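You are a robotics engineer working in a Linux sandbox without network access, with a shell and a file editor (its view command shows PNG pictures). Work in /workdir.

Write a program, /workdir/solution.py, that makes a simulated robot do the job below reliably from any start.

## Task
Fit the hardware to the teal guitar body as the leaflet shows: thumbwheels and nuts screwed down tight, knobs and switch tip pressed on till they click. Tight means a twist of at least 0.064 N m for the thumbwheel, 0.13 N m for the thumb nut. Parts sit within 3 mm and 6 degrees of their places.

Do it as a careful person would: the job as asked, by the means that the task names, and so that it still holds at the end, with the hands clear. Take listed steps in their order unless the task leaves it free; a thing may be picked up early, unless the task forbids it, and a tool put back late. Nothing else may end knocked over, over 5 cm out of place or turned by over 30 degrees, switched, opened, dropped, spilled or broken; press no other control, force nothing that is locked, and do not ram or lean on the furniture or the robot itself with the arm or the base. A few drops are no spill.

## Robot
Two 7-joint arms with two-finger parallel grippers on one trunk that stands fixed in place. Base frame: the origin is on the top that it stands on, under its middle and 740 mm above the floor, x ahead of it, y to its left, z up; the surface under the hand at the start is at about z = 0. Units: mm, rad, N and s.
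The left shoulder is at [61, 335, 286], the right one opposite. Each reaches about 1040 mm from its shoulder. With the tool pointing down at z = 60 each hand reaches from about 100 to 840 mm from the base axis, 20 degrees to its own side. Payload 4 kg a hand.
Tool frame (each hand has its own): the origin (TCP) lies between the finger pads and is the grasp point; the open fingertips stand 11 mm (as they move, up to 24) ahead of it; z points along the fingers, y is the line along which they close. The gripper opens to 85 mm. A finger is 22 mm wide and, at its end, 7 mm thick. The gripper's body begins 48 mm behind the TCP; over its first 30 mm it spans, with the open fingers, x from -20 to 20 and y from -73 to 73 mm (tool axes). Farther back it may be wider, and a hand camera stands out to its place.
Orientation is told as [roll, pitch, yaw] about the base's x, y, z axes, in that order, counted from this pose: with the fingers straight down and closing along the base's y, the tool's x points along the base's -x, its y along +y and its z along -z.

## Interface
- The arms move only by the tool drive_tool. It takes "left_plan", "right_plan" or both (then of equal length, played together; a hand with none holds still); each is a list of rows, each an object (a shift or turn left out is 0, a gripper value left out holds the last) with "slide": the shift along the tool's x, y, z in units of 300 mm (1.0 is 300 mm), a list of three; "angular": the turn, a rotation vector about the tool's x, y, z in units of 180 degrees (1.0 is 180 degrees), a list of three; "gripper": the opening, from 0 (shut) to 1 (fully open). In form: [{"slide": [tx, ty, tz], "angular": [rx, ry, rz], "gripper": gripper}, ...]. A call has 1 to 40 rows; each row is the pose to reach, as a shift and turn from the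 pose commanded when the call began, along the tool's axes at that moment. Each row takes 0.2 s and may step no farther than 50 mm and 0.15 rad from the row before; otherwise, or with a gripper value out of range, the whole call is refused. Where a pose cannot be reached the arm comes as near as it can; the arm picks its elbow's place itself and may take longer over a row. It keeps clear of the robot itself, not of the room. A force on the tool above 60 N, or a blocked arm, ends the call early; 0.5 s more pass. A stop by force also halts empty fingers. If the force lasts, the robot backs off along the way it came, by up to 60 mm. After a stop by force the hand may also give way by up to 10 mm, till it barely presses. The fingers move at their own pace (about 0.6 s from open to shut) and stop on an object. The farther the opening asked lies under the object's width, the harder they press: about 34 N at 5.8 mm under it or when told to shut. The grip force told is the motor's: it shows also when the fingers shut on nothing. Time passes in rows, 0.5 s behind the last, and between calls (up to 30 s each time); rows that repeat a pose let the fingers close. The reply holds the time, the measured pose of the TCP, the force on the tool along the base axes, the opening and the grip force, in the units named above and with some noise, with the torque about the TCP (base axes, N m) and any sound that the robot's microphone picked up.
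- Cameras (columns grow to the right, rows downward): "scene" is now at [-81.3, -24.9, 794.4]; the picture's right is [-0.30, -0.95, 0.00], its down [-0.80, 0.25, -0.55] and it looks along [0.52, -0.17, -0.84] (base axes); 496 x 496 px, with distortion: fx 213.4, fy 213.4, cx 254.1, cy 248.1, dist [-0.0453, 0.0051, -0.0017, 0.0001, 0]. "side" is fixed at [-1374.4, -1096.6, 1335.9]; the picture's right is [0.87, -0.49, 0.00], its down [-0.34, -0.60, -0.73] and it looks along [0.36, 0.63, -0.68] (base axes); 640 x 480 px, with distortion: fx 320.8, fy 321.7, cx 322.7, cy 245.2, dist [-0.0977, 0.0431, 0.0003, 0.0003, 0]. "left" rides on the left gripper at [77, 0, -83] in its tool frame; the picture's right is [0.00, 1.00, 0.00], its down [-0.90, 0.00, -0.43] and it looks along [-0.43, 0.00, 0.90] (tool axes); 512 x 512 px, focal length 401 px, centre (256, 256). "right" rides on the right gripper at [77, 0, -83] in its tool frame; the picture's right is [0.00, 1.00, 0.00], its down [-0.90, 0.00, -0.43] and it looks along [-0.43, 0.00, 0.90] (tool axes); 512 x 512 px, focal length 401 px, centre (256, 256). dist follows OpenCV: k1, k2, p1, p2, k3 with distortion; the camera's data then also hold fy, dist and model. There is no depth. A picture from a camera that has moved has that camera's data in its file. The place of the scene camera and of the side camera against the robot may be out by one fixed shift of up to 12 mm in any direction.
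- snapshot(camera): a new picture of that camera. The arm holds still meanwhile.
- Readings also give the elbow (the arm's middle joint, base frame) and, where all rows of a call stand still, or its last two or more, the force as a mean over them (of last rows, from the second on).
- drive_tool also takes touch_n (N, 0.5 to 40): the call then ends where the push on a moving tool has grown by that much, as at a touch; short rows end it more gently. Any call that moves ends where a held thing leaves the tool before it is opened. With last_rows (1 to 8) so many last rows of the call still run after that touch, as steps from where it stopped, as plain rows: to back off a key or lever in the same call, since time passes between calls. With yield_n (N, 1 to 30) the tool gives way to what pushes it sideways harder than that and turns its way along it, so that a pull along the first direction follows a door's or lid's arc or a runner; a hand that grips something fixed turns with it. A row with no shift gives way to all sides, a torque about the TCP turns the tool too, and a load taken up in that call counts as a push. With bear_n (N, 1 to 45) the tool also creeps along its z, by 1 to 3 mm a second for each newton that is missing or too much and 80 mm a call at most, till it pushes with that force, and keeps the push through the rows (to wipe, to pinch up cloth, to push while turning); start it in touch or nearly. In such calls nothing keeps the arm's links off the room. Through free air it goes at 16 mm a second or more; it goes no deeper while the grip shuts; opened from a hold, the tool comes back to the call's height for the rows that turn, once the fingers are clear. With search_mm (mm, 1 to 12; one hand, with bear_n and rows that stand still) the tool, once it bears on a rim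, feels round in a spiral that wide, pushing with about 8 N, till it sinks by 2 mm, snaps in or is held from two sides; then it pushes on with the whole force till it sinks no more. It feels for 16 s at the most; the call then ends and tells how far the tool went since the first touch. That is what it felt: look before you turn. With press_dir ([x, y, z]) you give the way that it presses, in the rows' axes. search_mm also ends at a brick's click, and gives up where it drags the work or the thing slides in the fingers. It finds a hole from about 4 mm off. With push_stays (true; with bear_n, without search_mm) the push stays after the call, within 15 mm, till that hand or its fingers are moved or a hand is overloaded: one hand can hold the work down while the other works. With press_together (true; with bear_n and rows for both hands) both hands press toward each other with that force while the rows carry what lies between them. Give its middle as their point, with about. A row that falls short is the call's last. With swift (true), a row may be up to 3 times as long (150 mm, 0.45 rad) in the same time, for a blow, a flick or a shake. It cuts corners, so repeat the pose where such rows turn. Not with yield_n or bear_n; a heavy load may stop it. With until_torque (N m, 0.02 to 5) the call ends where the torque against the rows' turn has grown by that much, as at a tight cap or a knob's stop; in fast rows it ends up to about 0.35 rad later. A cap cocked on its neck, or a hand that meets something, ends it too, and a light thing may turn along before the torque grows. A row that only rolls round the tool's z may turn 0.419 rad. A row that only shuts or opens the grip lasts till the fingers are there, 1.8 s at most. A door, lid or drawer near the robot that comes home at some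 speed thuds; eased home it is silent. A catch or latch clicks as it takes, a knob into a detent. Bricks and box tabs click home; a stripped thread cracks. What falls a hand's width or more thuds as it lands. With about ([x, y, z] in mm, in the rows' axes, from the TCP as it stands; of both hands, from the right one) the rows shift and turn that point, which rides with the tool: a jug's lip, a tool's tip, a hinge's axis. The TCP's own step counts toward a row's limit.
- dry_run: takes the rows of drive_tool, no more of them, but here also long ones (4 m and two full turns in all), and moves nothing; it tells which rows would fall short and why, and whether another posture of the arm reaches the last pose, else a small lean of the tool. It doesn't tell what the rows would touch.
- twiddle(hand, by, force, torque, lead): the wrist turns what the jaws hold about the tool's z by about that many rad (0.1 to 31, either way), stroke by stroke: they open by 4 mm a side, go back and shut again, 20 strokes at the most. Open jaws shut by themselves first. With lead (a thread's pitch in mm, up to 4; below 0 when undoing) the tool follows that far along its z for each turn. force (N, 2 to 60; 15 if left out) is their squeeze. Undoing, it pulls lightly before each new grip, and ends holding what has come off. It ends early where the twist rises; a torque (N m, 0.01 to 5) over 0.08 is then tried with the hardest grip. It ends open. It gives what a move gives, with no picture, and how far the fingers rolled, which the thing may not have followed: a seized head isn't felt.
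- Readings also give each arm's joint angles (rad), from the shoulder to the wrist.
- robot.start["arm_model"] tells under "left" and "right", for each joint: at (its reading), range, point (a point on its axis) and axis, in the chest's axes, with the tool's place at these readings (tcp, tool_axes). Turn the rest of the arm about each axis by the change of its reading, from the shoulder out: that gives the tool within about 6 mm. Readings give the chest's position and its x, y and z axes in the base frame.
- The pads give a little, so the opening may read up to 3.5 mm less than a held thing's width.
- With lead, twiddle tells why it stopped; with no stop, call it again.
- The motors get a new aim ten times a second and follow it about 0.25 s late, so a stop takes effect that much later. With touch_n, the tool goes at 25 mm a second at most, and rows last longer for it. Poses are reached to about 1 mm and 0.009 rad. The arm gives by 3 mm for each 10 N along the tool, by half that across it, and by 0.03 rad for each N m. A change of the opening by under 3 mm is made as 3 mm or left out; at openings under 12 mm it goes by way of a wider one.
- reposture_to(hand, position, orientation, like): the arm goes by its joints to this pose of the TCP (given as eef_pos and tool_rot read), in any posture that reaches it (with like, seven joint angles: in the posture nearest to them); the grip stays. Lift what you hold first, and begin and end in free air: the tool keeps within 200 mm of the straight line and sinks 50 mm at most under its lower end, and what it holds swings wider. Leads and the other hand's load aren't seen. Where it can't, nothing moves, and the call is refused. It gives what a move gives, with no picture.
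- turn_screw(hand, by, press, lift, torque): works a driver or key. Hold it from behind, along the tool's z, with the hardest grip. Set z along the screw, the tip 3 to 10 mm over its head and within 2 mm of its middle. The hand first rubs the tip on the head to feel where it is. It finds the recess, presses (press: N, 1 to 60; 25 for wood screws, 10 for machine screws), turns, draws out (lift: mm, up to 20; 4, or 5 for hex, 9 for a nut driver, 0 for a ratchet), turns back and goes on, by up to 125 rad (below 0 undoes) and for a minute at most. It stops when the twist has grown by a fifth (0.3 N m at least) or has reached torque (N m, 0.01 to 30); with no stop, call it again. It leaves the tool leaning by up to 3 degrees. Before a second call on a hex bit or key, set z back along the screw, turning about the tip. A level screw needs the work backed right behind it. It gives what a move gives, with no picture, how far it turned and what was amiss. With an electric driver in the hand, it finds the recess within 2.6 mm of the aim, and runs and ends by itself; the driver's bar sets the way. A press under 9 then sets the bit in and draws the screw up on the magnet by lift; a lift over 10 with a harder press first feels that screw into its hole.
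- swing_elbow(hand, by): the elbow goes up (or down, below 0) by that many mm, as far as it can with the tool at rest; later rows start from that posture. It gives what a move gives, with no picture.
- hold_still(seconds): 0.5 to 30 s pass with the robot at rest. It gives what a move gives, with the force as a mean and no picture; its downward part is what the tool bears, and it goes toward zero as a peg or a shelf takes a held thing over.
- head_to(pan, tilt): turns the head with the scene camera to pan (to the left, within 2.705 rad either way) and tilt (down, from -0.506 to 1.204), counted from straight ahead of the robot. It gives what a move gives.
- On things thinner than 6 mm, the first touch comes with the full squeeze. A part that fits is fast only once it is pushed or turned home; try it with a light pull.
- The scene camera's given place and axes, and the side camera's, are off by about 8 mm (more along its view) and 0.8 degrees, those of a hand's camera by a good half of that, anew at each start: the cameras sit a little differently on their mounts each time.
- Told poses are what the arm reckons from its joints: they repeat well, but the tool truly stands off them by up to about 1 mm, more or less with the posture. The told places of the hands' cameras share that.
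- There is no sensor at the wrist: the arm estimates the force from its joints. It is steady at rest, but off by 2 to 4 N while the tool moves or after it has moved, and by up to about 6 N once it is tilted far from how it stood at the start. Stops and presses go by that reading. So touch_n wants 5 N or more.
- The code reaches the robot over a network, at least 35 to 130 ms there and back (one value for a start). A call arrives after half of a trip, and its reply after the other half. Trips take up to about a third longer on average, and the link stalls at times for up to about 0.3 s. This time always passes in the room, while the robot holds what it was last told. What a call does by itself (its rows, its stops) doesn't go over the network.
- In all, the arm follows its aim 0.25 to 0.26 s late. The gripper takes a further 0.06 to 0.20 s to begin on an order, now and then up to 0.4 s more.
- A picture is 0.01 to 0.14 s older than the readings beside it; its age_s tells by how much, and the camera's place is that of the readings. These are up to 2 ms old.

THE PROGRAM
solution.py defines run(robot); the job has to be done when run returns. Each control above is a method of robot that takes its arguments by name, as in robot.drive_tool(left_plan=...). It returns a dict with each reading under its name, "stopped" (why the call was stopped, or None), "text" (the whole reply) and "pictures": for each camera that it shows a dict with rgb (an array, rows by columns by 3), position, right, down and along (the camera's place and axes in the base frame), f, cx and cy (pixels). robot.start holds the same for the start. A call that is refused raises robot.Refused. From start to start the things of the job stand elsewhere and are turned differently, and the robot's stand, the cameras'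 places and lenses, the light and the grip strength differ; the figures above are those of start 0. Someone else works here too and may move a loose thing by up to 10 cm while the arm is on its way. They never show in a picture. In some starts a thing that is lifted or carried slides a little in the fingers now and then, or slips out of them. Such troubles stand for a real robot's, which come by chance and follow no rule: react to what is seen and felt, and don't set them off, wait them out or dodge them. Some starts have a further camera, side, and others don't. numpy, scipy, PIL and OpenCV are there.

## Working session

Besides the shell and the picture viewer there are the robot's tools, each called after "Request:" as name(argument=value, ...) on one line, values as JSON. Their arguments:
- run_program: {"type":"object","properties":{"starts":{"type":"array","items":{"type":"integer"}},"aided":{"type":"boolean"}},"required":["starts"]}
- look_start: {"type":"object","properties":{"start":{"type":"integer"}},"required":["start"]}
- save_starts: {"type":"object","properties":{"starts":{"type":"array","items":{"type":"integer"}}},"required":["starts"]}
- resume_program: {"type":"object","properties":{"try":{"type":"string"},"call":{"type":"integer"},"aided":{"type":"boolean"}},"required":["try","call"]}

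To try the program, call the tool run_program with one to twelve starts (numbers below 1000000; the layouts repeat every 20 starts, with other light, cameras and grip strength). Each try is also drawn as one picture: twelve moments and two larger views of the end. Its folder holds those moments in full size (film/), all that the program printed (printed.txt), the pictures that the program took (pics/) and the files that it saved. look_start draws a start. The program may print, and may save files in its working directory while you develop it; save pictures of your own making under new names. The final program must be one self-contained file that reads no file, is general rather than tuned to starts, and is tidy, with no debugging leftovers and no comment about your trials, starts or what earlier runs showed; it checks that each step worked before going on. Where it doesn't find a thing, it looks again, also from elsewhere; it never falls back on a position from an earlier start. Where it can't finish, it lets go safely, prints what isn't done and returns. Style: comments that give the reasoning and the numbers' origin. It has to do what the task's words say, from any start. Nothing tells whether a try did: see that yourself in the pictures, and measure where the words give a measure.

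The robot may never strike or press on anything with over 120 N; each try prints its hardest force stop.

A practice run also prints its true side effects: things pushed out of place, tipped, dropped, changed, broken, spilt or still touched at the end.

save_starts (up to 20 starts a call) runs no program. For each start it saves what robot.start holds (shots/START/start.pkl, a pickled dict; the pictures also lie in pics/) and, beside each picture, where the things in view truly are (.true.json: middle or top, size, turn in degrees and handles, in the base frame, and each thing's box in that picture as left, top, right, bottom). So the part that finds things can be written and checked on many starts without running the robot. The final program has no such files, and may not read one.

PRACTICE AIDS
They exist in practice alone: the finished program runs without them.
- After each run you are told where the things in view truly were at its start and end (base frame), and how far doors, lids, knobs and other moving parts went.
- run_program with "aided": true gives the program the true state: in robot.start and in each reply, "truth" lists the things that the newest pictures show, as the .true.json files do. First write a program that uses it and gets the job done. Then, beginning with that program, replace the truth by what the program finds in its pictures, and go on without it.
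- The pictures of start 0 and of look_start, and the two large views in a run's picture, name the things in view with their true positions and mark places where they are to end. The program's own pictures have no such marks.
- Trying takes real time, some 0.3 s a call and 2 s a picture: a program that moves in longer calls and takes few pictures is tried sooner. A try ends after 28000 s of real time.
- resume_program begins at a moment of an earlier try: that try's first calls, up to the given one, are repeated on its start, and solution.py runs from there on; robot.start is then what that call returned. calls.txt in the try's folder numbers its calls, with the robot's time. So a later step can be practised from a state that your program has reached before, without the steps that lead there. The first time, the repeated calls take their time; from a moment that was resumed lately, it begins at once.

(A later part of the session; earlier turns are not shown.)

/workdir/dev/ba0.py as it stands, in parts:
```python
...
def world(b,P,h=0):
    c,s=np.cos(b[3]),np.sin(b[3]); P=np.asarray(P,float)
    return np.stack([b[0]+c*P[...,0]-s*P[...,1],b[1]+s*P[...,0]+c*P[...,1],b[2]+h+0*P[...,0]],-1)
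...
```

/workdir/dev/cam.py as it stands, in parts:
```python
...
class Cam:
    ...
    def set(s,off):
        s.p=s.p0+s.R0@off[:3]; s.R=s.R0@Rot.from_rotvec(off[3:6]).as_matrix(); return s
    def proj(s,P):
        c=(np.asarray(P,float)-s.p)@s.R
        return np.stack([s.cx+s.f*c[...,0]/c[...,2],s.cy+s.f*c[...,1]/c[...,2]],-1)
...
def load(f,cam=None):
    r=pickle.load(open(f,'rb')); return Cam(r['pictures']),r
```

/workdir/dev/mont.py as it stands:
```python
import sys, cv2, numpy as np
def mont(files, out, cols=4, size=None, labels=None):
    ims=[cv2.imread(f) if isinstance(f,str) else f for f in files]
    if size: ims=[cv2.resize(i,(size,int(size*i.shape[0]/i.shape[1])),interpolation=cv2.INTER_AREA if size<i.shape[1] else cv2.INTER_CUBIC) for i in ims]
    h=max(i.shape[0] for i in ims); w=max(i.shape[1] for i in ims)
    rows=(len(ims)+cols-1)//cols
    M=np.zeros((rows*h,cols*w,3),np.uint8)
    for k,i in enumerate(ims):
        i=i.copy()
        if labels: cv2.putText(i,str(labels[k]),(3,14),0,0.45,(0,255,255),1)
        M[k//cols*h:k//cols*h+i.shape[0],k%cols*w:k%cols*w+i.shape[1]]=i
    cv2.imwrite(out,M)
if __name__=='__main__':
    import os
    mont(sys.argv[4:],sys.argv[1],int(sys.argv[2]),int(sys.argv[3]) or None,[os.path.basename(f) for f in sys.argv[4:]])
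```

View /workdir/dev/v/a.png

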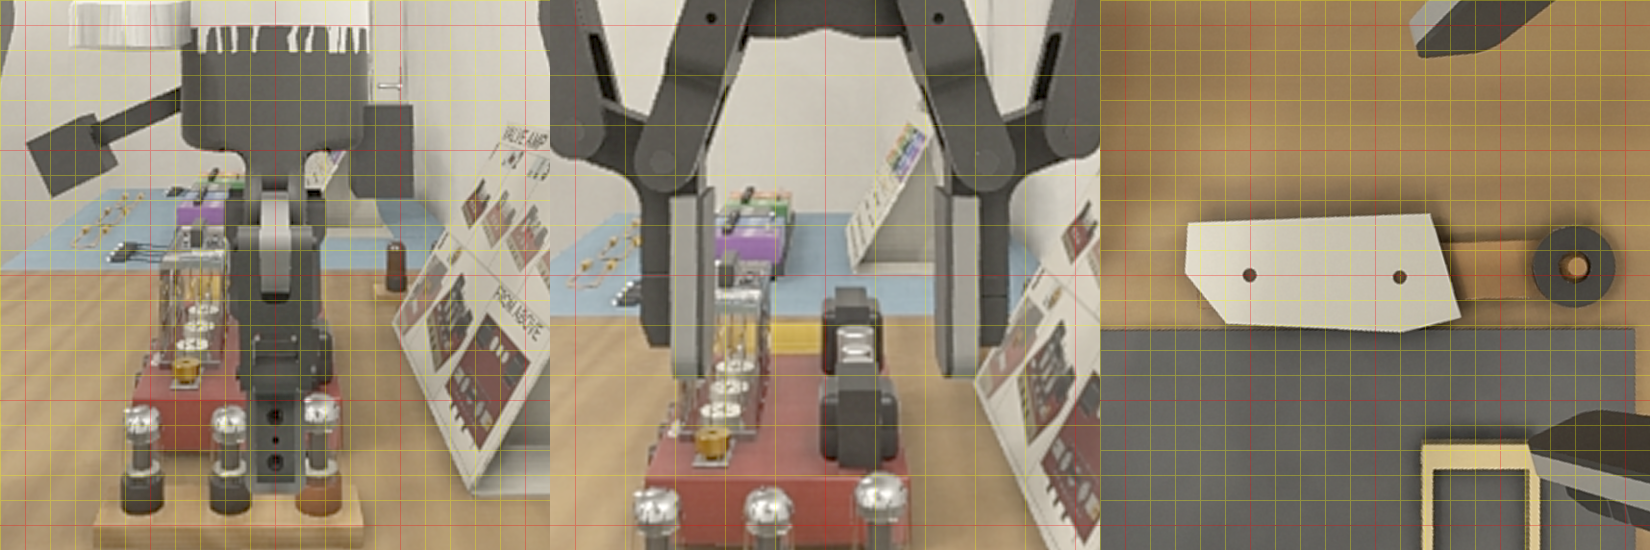

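```bash
cd /workdir; ls; ls dev runs; cat dev/base.py; cat dev/cam.py; cat dev/ba0.py
```

```text
dev
pics
runs
shots
solution.py
start0
dev:
ba0.npy
ba0.py
ba1.npy
ba1.py
base.py
cam.py
ex1.py
ex2.py
ex3.py
ex4.py
ex5.py
ex6.py
mont.py
parts0.py
posts0.py
posts1.py
pp.py
v

runs:
002_start0
003_start0
004_start0
005_start0
006_start0
007_start0
008_start0
import numpy as np, cv2, time, pickle, math
from scipy.spatial.transform import Rotation as Rot
R0=np.diag([-1.,1.,-1.])
def rpy(r,p,y): return Rot.from_euler('xyz',[r,p,y]).as_matrix()@R0
class Bot:
    def __init__(s,robot):
        s.r=robot; s.last=robot.start; s.n=0
    def pose(s,h):
        return np.array(s.last[h+'_eef_pos'],float), rpy(*s.last[h+'_tool_rot'])
    def call(s,name,**k):
        s.last=getattr(s.r,name)(**k); s.n+=1
        known=('time','left_','right_','chest','head pan')
        extra=[l for l in s.last['text'].split('\n') if not l.startswith(known) and 'joints allow' not in l]
        print(s.n,name,'t',s.last.get('time'),'stop',s.last.get('stopped'),extra or '')
        return s.last
    def show(s,h):
        r=s.last; print('      ',r[h+'_eef_pos'],r[h+'_tool_rot'],'F',r[h+'_contact_force'],'M',r[h+'_moment'],'w',r[h+'_gripper_width'],r[h+'_grip_force'],r[h+'_joint angles'])
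    def rows(s,h,p,R,grip=None,step=45,astep=.14):
        p0,Ra=s.pose(h)
        d=Ra.T@(np.array(p,float)-p0); w=Rot.from_matrix(Ra.T@R).as_rotvec()
        n=max(1,int(math.ceil(max(np.linalg.norm(d)/step,np.linalg.norm(w)/astep))))
        rows=[dict(slide=list(d*k/n/300),angular=list(w*k/n/math.pi)) for k in range(1,n+1)]
        if grip is not None:
            for r in rows: r['gripper']=grip/85
        return rows
    def go(s,h,p,R,grip=None,step=45,hold=0,**k):
        rows=s.rows(h,p,R,grip,step)
        rows+=[rows[-1]]*hold
        r=s.call('drive_tool',**{h+'_plan':rows},**k)
        print('    want',np.round(p,1)); s.show(h)
        return r
    def snap(s,cam,name):
        r=s.r.snapshot(camera=cam); p=r['pictures'][cam]
        cv2.imwrite(name+'.png',p['rgb'][:,:,::-1]); pickle.dump({k:(dict(v[cam]) if k=='pictures' else v) for k,v in r.items()},open(name+'.pkl','wb'))
        return r
CAMP=np.array([77,0,-83.]); CAMA=np.array([-.43,0,.9029]); CAMA/=np.linalg.norm(CAMA)
TILT=math.atan2(.43,.9029)
def campose(target,dist,pitch,yaw):
    # pitch: camera's angle from straight down
    R=rpy(0,TILT-pitch,yaw)
    a=R@CAMA
    return np.array(target,float)-dist*a-R@CAMP, R
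class H:
    """tracks the commanded pose"""
    def __init__(s,b,h): s.b=b; s.h=h; s.sync()
    def sync(s):
        s.p,s.R=s.b.pose(s.h); F=np.array(s.b.last[s.h+'_contact_force'])
        if abs(F[2])>4: s.p=s.p-[0,0,F[2]*.33]
    def go(s,p,R=None,grip=None,step=45,hold=0,**k):
        R=s.R if R is None else R; p=np.array(p,float)
        d=s.R.T@(p-s.p); w=Rot.from_matrix(s.R.T@R).as_rotvec()
        n=max(1,int(math.ceil(max(np.linalg.norm(d)/step,np.linalg.norm(w)/.14))))
        rows=[dict(slide=list(d*k/n/300),angular=list(w*k/n/math.pi)) for k in range(1,n+1)]
        if grip is not None:
            for r in rows: r['gripper']=grip/85
        rows+=[rows[-1]]*hold
        r=s.b.call('drive_tool',**{s.h+'_plan':rows},**k); print('    want',p.round(1),k or ''); s.b.show(s.h)
        s.p,s.R=p,R
        if r['stopped'] or 'bear_n' in k: s.still(); s.sync()
        return r
    def still(s,t=.5): s.b.call('hold_still',seconds=t); s.b.show(s.h)
    def grip(s,w): s.b.call('drive_tool',**{s.h+'_plan':[dict(gripper=w/85)]}); s.b.show(s.h)
    def do(s,name,**k):
        r=s.b.call(name,hand=s.h,**k); print('   ',k); s.b.show(s.h); s.still(); s.sync(); return r
    def snap(s,n): return s.b.snap(s.h,n)
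import numpy as np, cv2, pickle
from scipy.spatial.transform import Rotation as Rot
class Cam:
    def __init__(s,p,off=None):
        s.rgb=p['rgb']; s.f=p['f']; s.cx=p['cx']; s.cy=p['cy']
        R=np.array([p['right'],p['down'],p['along']]).T
        u,_,vt=np.linalg.svd(R); s.R0=u@vt; s.p0=np.array(p['position'],float)
        s.set(np.zeros(6) if off is None else off)
    def set(s,off):
        s.p=s.p0+s.R0@off[:3]; s.R=s.R0@Rot.from_rotvec(off[3:6]).as_matrix(); return s
    def proj(s,P):
        c=(np.asarray(P,float)-s.p)@s.R
        return np.stack([s.cx+s.f*c[...,0]/c[...,2],s.cy+s.f*c[...,1]/c[...,2]],-1)
    def ray(s,uv):
        uv=np.asarray(uv,float)
        return np.stack([(uv[...,0]-s.cx)/s.f,(uv[...,1]-s.cy)/s.f,np.ones(uv.shape[:-1])],-1)@s.R.T
    def hit(s,uv,z):
        d=s.ray(uv); return s.p+d*((z-s.p[2])/d[...,2])[...,None]
    def ortho(s,x0,x1,y0,y1,z,res):
        X,Y=np.meshgrid(np.arange(x1,x0,-res),np.arange(y1,y0,-res),indexing='ij')
        uv=s.proj(np.stack([X,Y,np.full_like(X,z,dtype=float)],-1)).astype(np.float32)
        return cv2.remap(s.rgb,uv[...,0],uv[...,1],cv2.INTER_CUBIC)
def load(f,cam=None):
    r=pickle.load(open(f,'rb')); return Cam(r['pictures']),r
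import sys; sys.path.insert(0,'dev')
from cam import *; from mont import *
from scipy.optimize import least_squares
from scipy import ndimage as ni
files=[f'runs/003_start0/L{k:02d}.pkl' for k in range(20)]+[f'runs/002_start0/body_{k}.pkl' for k in ('all',0,1,2)]
cams=[load(f)[0] for f in files]
# fingers mask (open)
fm=np.zeros((512,512),np.uint8)
cv2.fillPoly(fm,[np.array([[0,370],[55,305],[120,305],[125,370],[90,512],[0,512]]),np.array([[512,370],[440,305],[380,305],[378,370],[420,512],[512,512]])],1)
fm[:4]=1;fm[-12:]=1;fm[:,:4]=1;fm[:,-4:]=1
def segs(g):
    w,l,d,pu,pw=g
    S=[]
    for cu in (0,d):
        c=[(cu-w/2,-l/2),(cu+w/2,-l/2),(cu+w/2,l/2),(cu-w/2,l/2)]
        S+=[(c[i],c[(i+1)%4]) for i in range(4)]
    S+=[((pu,-pw/2),(pu+45,-pw/2)),((pu+45,pw/2),(pu,pw/2)),((pu,pw/2),(pu,-pw/2))]
    return np.array(S)
ts=np.linspace(.08,.92,15)
def pts(g):
    S=segs(g); P=S[:,0,None]+(S[:,1]-S[:,0])[:,None]*ts[None,:,None]
    T=np.repeat((S[:,1]-S[:,0])[:,None],len(ts),1); T=T/np.linalg.norm(T,axis=-1,keepdims=True)
    return P.reshape(-1,2),T.reshape(-1,2)
def world(b,P,h=0):
    c,s=np.cos(b[3]),np.sin(b[3]); P=np.asarray(P,float)
    return np.stack([b[0]+c*P[...,0]-s*P[...,1],b[1]+s*P[...,0]+c*P[...,1],b[2]+h+0*P[...,0]],-1)
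def measure(c,b,g,rng):
    P,T=pts(g); uv=c.proj(world(b,P)); t=c.proj(world(b,P+T*.1))-uv; t/=np.linalg.norm(t,axis=1,keepdims=True)
    n=np.stack([t[:,1],-t[:,0]],1)
    out=c.proj(world(b,P+np.stack([T[:,1],-T[:,0]],1)))-uv
    n*=np.sign((n*out).sum(1))[:,None]
    s=np.arange(-rng-1,rng+1.01,.25)
    im=c.rgb.astype(np.float32)
    prof=0
    for k in (-1,0,1):
        q=(uv[:,None]+n[:,None]*s[None,:,None]+k*t[:,None]).astype(np.float32)
        prof=prof+cv2.remap(im,q[...,0],q[...,1],cv2.INTER_CUBIC,borderMode=cv2.BORDER_REPLICATE)/3
    d=prof[:,8:]-prof[:,:-8]
    sc=np.maximum(d[...,1]+d[...,2]*1.0-d[...,0]*1.0,0)
    k=sc.argmax(1); ok=(k>0)&(k<sc.shape[1]-1); k=np.clip(k,1,sc.shape[1]-2); i=np.arange(len(k))
    a,m,z=sc[i,k-1],sc[i,k],sc[i,k+1]; off=s[4:-4][k]+.25*.5*(a-z)/np.minimum(a-2*m+z,-1e-6)
    ui=np.clip(np.round(uv).astype(int),0,511)
    ok&=(m>25)&(fm[ui[:,1],ui[:,0]]==0)
    return np.flatnonzero(ok),(uv+n*off[:,None])[ok],n[ok]
if __name__=='__main__':
  x=np.r_[np.zeros(6),348,-97,46,-np.pi/2,40,72,98,129,55,0,0]
  for rng in (25,20,12,8,4,3,2):
    M=[measure(c.set(x[:6]),x[6:10],x[10:15],rng) for c in cams]
    def res(x):
        P,T=pts(x[10:15]); W=world(x[6:10],P); r=[]
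        for c,(i,uv,n) in zip(cams,M): r.append(((c.set(x[:6]).proj(W[i])+x[15:17]*0-uv)*n).sum(1))
        return np.concatenate(r)
    o=least_squares(res,x,loss='cauchy',f_scale=rng/4,x_scale='jac'); x=o.x
    print(rng,len(o.fun),np.median(np.abs(o.fun)),np.round(x[:3],2),np.round(np.degrees(x[3:6]),2),np.round(x[6:9],2),np.degrees(x[9]).round(2),x[10:15].round(2))
  np.save('dev/ba0.npy',x)
  # per picture translation
  P,T=pts(x[10:15]); W=world(x[6:10],P)
  for f,c,(i,uv,n) in zip(files,cams,M):
    if len(i)<30: continue
    c.set(x[:6])
    o=least_squares(lambda d:((c.proj(W[i]+d)-uv)*n).sum(1),np.zeros(3),loss='cauchy',f_scale=.3)
    print(f[-10:],len(i),o.x.round(2),np.median(np.abs(o.fun)).round(3))
```

View /workdir/start0/pics/000_scene.png

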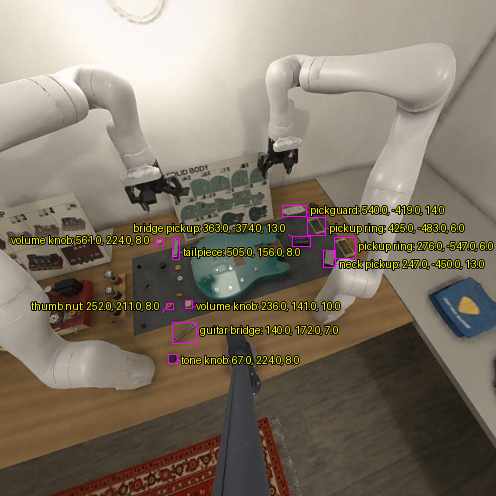

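```bash
cd /workdir; ls runs/002_start0 runs/003_start0 runs/008_start0 dev/v shots/1 shots/1/pics; python3 - <<'E'
import json,glob
d=json.load(open(glob.glob('shots/1/pics/*scene.true.json')[0]))
print(type(d)); 
for t in (d if isinstance(d,list) else d.get('things',d)): print(t)
E
```

```text
dev/v:
a.png
a1.png
a2.png
b.png
c.png
scenes0.png
scenes10.png

runs/002_start0:
body_0.pkl
body_0.png
body_1.pkl
body_1.png
body_2.pkl
body_2.png
body_all.pkl
body_all.png
calls.txt
film
film.png
lf_00.pkl
lf_00.png
lf_01.pkl
lf_01.png
lf_02.pkl
lf_02.png
lf_10.pkl
lf_10.png
lf_11.pkl
lf_11.png
lf_12.pkl
lf_12.png
lf_20.pkl
lf_20.png
lf_21.pkl
lf_21.png
lf_22.pkl
lf_22.png
lf_all.pkl
lf_all.png
pics
printed.txt
solution.py

runs/003_start0:
L00.pkl
L00.png
L01.pkl
L01.png
L02.pkl
L02.png
L03.pkl
L03.png
L04.pkl
L04.png
L05.pkl
L05.png
L06.pkl
L06.png
L07.pkl
L07.png
L08.pkl
L08.png
L09.pkl
L09.png
L10.pkl
L10.png
L11.pkl
L11.png
L12.pkl
L12.png
L13.pkl
L13.png
L14.pkl
L14.png
L15.pkl
L15.png
L16.pkl
L16.png
L17.pkl
L17.png
L18.pkl
L18.png
L19.pkl
L19.png
L20.pkl
L20.png
L21.pkl
L21.png
L22.pkl
L22.png
L23.pkl
L23.png
L24.pkl
L24.png
L25.pkl
L25.png
L26.pkl
L26.png
L27.pkl
L27.png
L28.pkl
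L28.png
L29.pkl
L29.png
L30.pkl
L30.png
L31.pkl
L31.png
L32.pkl
L32.png
L33.pkl
L33.png
L34.pkl
L34.png
L35.pkl
L35.png
R00.pkl
R00.png
R01.pkl
R01.png
R02.pkl
R02.png
R03.pkl
R03.png
R04.pkl
R04.png
R05.pkl
R05.png
R06.pkl
R06.png
R07.pkl
R07.png
R08.pkl
R08.png
R09.pkl
R09.png
R10.pkl
R10.png
R11.pkl
R11.png
calls.txt
film
film.png
pics
printed.txt
solution.py

runs/008_start0:
B0.pkl
B0.png
B1.pkl
B1.png
B2.pkl
B2.png
B3.pkl
B3.png
B4.pkl
B4.png
B5.pkl
B5.png
B6.pkl
B6.png
G0.pkl
G0.png
G1.pkl
G1.png
G2.pkl
G2.png
G3.pkl
G3.png
P0.pkl
P0.png
P1.pkl
P1.png
P2.pkl
P2.png
P3.pkl
P3.png
P4.pkl
P4.png
P5.pkl
P5.png
P6.pkl
P6.png
P7.pkl
P7.png
calls.txt
film
film.png
pics
printed.txt
solution.py

shots/1:
pics
start.pkl

shots/1/pics:
000_left.json
000_left.png
000_left.true.json
000_right.json
000_right.png
000_right.true.json
000_scene.json
000_scene.png
000_scene.true.json
000_side.json
000_side.png
000_side.true.json
<class 'dict'>
{'name': 'tailpiece spacer', 'centre': [337.0, 274.0, 6.0], 'size': [16.0, 16.0, 8.0], 'yaw': -114.0, 'tilt': 0, 'foot_top_z': [2.0, 10.0]}
{'name': 'guitar bridge', 'centre': [440.0, 170.0, 9.0], 'size': [14.0, 88.0, 13.0], 'yaw': -109.0, 'tilt': 0, 'foot_top_z': [2.0, 15.0], 'box': [165, 253, 175, 275]}
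{'name': 'tailpiece', 'centre': [203.0, 175.0, 8.0], 'size': [18.0, 102.0, 12.0], 'yaw': 172.0, 'tilt': 0, 'foot_top_z': [2.0, 14.0], 'box': [157, 321, 190, 331]}
{'name': 'neck pickup', 'centre': [271.0, -475.0, 13.0], 'size': [38.0, 70.0, 22.0], 'yaw': -104.0, 'tilt': 0, 'foot_top_z': [2.0, 24.0], 'box': [343, 252, 359, 272]}
{'name': 'pickup ring', 'centre': [291.0, -402.0, 6.0], 'size': [48.0, 92.0, 8.0], 'yaw': -90.0, 'tilt': 0, 'foot_top_z': [2.0, 10.0], 'box': [318, 251, 342, 276]}
{'name': 'bridge pickup', 'centre': [92.0, -441.0, 11.0], 'size': [38.0, 70.0, 22.0], 'yaw': -162.0, 'tilt': 0, 'foot_top_z': [0.0, 22.0]}
{'name': 'pickup ring', 'centre': [573.0, -462.0, 4.0], 'size': [48.0, 92.0, 8.0], 'yaw': 19.0, 'tilt': 0, 'foot_top_z': [0.0, 8.0], 'box': [303, 198, 326, 214]}
{'name': 'pickguard', 'centre': [416.0, -463.0, 16.0], 'size': [110.0, 47.0, 3.0], 'yaw': -99.0, 'tilt': 0, 'foot_top_z': [14.0, 17.0], 'box': [317, 227, 346, 236]}
{'name': 'switch ring', 'centre': [399.0, -562.0, 16.0], 'size': [33.0, 33.0, 3.0], 'yaw': -99.0, 'tilt': 0, 'foot_top_z': [14.0, 17.0], 'box': [351, 227, 360, 234]}
{'name': 'thumbwheel', 'centre': [325.0, 233.0, 6.0], 'size': [19.0, 19.0, 8.0], 'yaw': -139.0, 'tilt': 0, 'foot_top_z': [2.0, 10.0], 'box': [151, 292, 157, 299]}
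{'name': 'thumbwheel', 'centre': [349.0, 329.0, 6.0], 'size': [19.0, 19.0, 8.0], 'yaw': 127.0, 'tilt': 0, 'foot_top_z': [2.0, 10.0], 'box': [123, 293, 129, 299]}
{'name': 'thumb nut', 'centre': [587.0, 180.0, 6.0], 'size': [19.0, 19.0, 12.0], 'yaw': -2.0, 'tilt': 0, 'foot_top_z': [0.0, 12.0], 'box': [162, 231, 168, 236]}
{'name': 'thumb nut', 'centre': [522.0, 266.0, 7.0], 'size': [19.0, 19.0, 12.0], 'yaw': 39.0, 'tilt': 8, 'foot_top_z': [-1.0, 15.0], 'box': [140, 248, 147, 254]}
{'name': 'volume knob', 'centre': [354.0, 149.0, 10.0], 'size': [25.0, 25.0, 16.0], 'yaw': -90.0, 'tilt': 0, 'foot_top_z': [2.0, 18.0], 'box': [174, 278, 182, 286]}
{'name': 'volume knob', 'centre': [260.0, 329.0, 10.0], 'size': [25.0, 25.0, 16.0], 'yaw': -27.0, 'tilt': 0, 'foot_top_z': [2.0, 18.0], 'box': [120, 316, 130, 325]}
{'name': 'tone knob', 'centre': [269.0, 277.0, 10.0], 'size': [25.0, 25.0, 16.0], 'yaw': 88.0, 'tilt': 0, 'foot_top_z': [2.0, 18.0], 'box': [136, 310, 145, 319]}
```

```bash
cd /workdir; python3 - <<'E'
import json,glob,numpy as np,cv2
# merge truth per layout from all cameras, draw maps
import pickle
ALL={}
for s in range(20):
    T=[]
    for f in sorted(glob.glob(f'shots/{s}/pics/*.true.json')):
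        d=json.load(open(f)); 
        L=d.get('things',d) if isinstance(d,dict) else d
        for t in L:
            c=t.get('centre') or t.get('top')
            if not any(u['name']==t['name'] and (u.get('centre') or u.get('top'))==c for u in T): T.append(t)
    ALL[s]=T
    print(s,len(T),sorted(set(t['name'] for t in T)-{'tailpiece spacer','guitar bridge','tailpiece','neck pickup','pickup ring','bridge pickup','pickguard','switch ring','thumbwheel','thumb nut','volume knob','tone knob','switch tip'}))
pickle.dump(ALL,open('dev/truth.pkl','wb'))
d=json.load(open('shots/1/pics/000_scene.true.json')); print(d.keys())
E
```

```text
0 16 []
1 16 []
2 16 []
3 16 []
4 16 ['leaflet']
5 16 ['leaflet']
6 16 []
7 16 []
8 16 []
9 16 []
10 16 []
11 16 []
12 16 []
13 16 []
14 16 []
15 16 []
16 16 []
17 16 []
18 16 []
19 16 []
dict_keys(['time_s', 'things'])
```

```bash
cd /workdir; python3 dev/mont.py dev/v/a.png 2 512 runs/002_start0/lf_all.png runs/002_start0/body_all.png runs/003_start0/L24.png runs/003_start0/R04.png
```

```text
(no output)
```

View /workdir/dev/v/a.png

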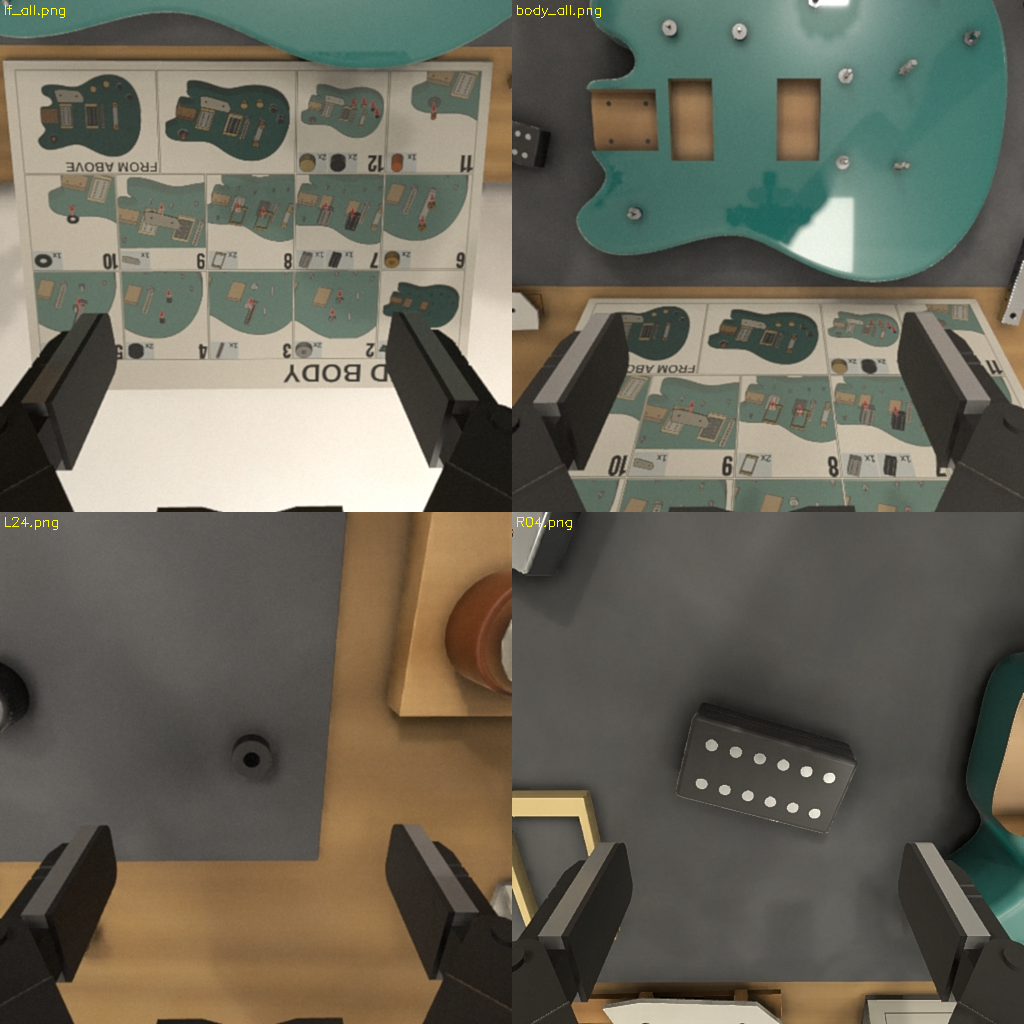

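```bash
cd /workdir; python3 - <<'E'
import sys; sys.path.insert(0,'dev')
from mont import *
import cv2,numpy as np
ims=[]
for s in range(20):
    im=cv2.imread(f'shots/{s}/pics/000_scene.png')
    ims.append(im[130:400,20:480])
rows=[np.hstack([cv2.putText(cv2.resize(ims[r*4+c],(400,235),interpolation=cv2.INTER_AREA),str(r*4+c),(3,14),0,.5,(0,255,255),1) for c in range(4)]) for r in range(5)]
cv2.imwrite('dev/v/a.png',np.vstack(rows))
E
```

```text
(no output)
```

View /workdir/dev/v/a.png

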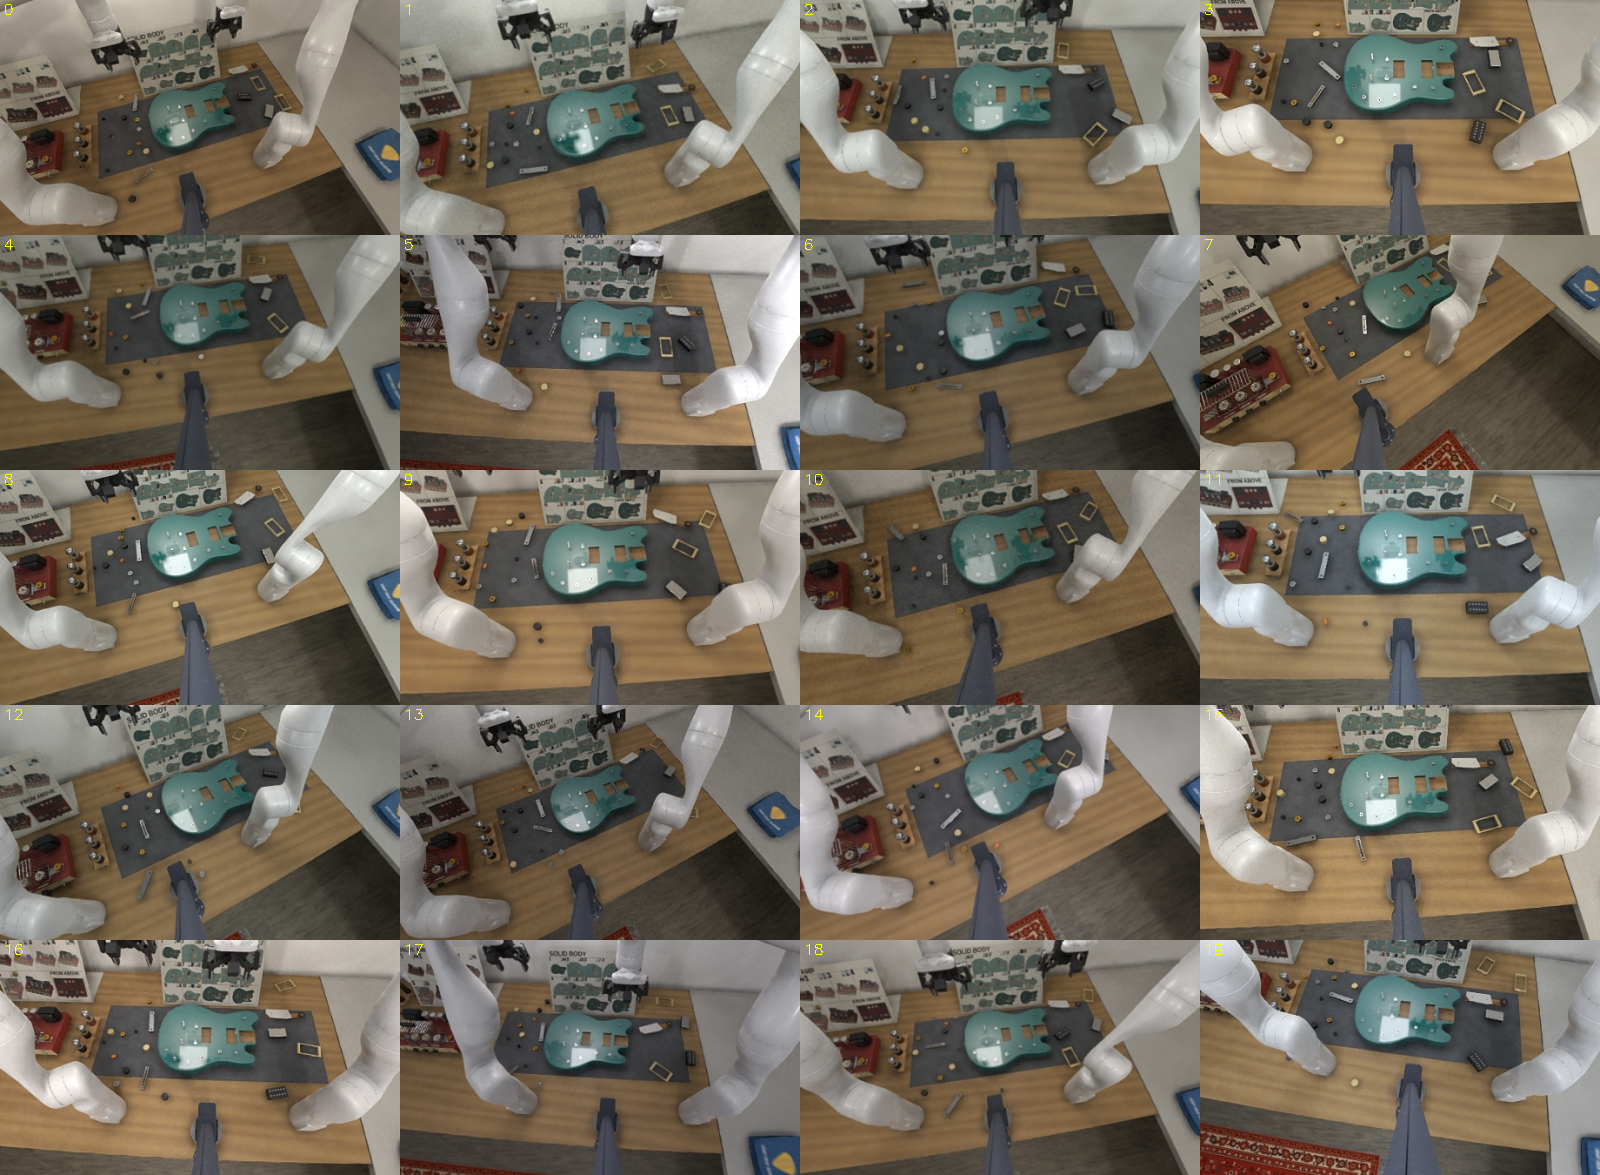

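```bash
cd /workdir; ls runs/008_start0/pics | head -5; cat runs/008_start0/pics/$(ls runs/008_start0/pics | grep json | tail -1); python3 - <<'E'
import pickle,numpy as np
r=pickle.load(open('shots/1/start.pkl','rb'))
print(r.keys())
print({k:(v if k!='rgb' else v.shape) for k,v in r['pictures']['scene'].items()})
print(r['arm_model'])
print(r['text'])
E
cat > dev/outline.py <<'E'
import sys; sys.path.insert(0,'dev')
from cam import *; from ba0 import world,fm
x=np.load('dev/ba0.npy')
files=[f'runs/003_start0/L{k:02d}.pkl' for k in range(20)]+[f'runs/002_start0/body_{k}.pkl' for k in ('all',0,1,2)]+['runs/002_start0/lf_all.pkl']
U,V=np.meshgrid(np.arange(-230,230,.5),np.arange(190,-190,-.5))
W=world(x[6:10],np.stack([U,V],-1))
best=np.full(U.shape,-1.); out=np.zeros(U.shape+(3,),np.uint8)
for f in files:
    c=load(f)[0].set(x[:6]); uv=c.proj(W).astype(np.float32)
    ok=cv2.remap(1-fm,uv[...,0],uv[...,1],cv2.INTER_NEAREST)>0
    d=c.p-W; w=d[...,2]/np.linalg.norm(d,axis=-1)*ok
    im=cv2.remap(c.rgb,uv[...,0],uv[...,1],cv2.INTER_CUBIC)
    m=(w>best)&ok; out[m]=im[m]; best[m]=w[m]
out=out[...,::-1].copy()
for u in range(-200,201,50): cv2.line(out,((u+230)*2,0),((u+230)*2,760),(0,255,255) if u==0 else (200,200,200),1); cv2.putText(out,str(u),((u+230)*2+2,12),0,.4,(0,255,255))
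for v in range(-150,151,50): cv2.line(out,(0,(190-v)*2),(920,(190-v)*2),(0,255,255) if v==0 else (200,200,200),1); cv2.putText(out,str(v),(2,(190-v)*2-2),0,.4,(0,255,255))
cv2.imwrite('dev/v/a.png',out)
E
python3 dev/outline.py
```

```text
000_left.json
000_left.png
000_right.json
000_right.png
000_scene.json
{"position": [380.8, -191.9, 332.6], "right": [-1.0, -0.0029, -0.0003], "down": [-0.0009, 0.2245, 0.9745], "along": [-0.0027, 0.9745, -0.2245], "f": 401.2, "cx": 256.0, "cy": 256.0, "age_s": 0.041}dict_keys(['stopped', 'text', 'time', 'left_eef_pos', 'left_tool_rot', 'left_contact_force', 'left_moment', 'left_gripper_width', 'left_grip_force', 'left_joint angles', 'left_elbow', 'right_eef_pos', 'right_tool_rot', 'right_contact_force', 'right_moment', 'right_gripper_width', 'right_grip_force', 'right_joint angles', 'right_elbow', 'chest position', 'chest axes', 'head pan, tilt', 'pictures', 'arm_model'])
{'position': array([-78.7, -21.8, 796.1]), 'right': array([-0.2588, -0.9659,  0.    ]), 'down': array([-0.797 ,  0.2135, -0.565 ]), 'along': array([ 0.5458, -0.1462, -0.8251]), 'f': 243.9, 'cx': 254.1, 'cy': 248.1, 'fy': 244.0, 'dist': array([-0.0453,  0.0051, -0.0017,  0.0001,  0.    ]), 'model': 'radial', 'age_s': 0.048, 'rgb': (496, 496, 3)}
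{'left': {'at': [0.42062, 0.42516, -0.30055, 1.15576, 0.12147, 1.57795, 2.44556], 'range': [[-3.05433, 3.05433], [-2.19911, 2.19911], [-3.05433, 3.05433], [0.03491, 2.53073], [-3.05433, 3.05433], [-2.04204, 2.04204], [-3.05433, 3.05433]], 'point': [[60.0, 330.0, -128.3], [62.2, 334.9, 0.0], [144.0, 305.3, 191.7], [219.1, 265.0, 384.1], [375.2, 126.7, 386.3], [456.4, 58.7, 387.1], [456.2, 58.5, 219.6]], 'axis': [[0.0, 0.0, -1.0], [0.4083, 0.9128, 0.0], [0.3765, -0.1684, 0.911], [0.6362, 0.7618, -0.1221], [0.7681, -0.6403, 0.0069], [0.6403, 0.7681, -0.0009], [-0.0008, -0.0005, -1.0]], 'slides': [False, False, False, False, False, False, False], 'tcp': [456.1, 58.4, 77.6], 'tool_axes': [[-1.0, -0.0012, 0.0008], [-0.0012, 1.0, -0.0005], [-0.0008, -0.0005, -1.0]]}, 'right': {'at': [-0.8957, 0.70092, -1.61809, 1.67185, 0.70127, 1.52455, 2.36614], 'range': [[-3.05433, 3.05433], [-2.19911, 2.19911], [-3.05433, 3.05433], [0.03491, 2.53073], [-3.05433, 3.05433], [-2.04204, 2.04204], [-3.05433, 3.05433]], 'point': [[60.0, -330.0, -128.3], [55.8, -333.4, 0.0], [135.6, -443.3, 160.8], [217.1, -545.6, 325.7], [362.4, -396.1, 320.1], [437.8, -321.8, 315.1], [437.7, -321.8, 147.7]], 'axis': [[0.0, 0.0, 1.0], [0.7807, 0.6249, 0.0], [-0.403, 0.5035, -0.7642], [-0.514, 0.5664, 0.6442], [-0.7127, -0.6999, 0.0467], [-0.7007, 0.7135, -0.0003], [0.0, 0.0004, 1.0]], 'slides': [False, False, False, False, False, False, False], 'tcp': [437.7, -321.9, 5.6], 'tool_axes': [[-1.0, -0.0008, 0.0], [-0.0008, 1.0, -0.0004], [0.0, -0.0004, -1.0]]}}
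time: 0.0
left_eef_pos: [456.0, 58.8, 363.3]
left_tool_rot: [0.0, 0.0, 0.002]
left_contact_force: [0.0, 0.0, 0.0]
left_moment: [0.0, 0.0, 0.0]
left_gripper_width: 85.1
left_grip_force: 0.1
left_joint angles: [0.421, 0.426, -0.3, 1.155, 0.122, 1.578, 2.445]
left_elbow: [219.0, 265.1, 670.2]
right_eef_pos: [437.7, -321.6, 291.4]
right_tool_rot: [0.0, 0.0, 0.002]
right_contact_force: [0.0, 0.0, 0.0]
right_moment: [0.0, 0.0, 0.0]
right_gripper_width: 85.1
right_grip_force: 0.1
right_joint angles: [-0.895, 0.702, -1.618, 1.672, 0.702, 1.524, 2.367]
right_elbow: [217.0, -546.0, 611.0]
chest position: [0.1, 0.1, 285.9]
chest axes: [[1.0, 0.0004, 0.0], [-0.0004, 1.0, 0.0], [0.0, 0.0, 1.0]]
head pan, tilt: [-0.262, 0.97]
```

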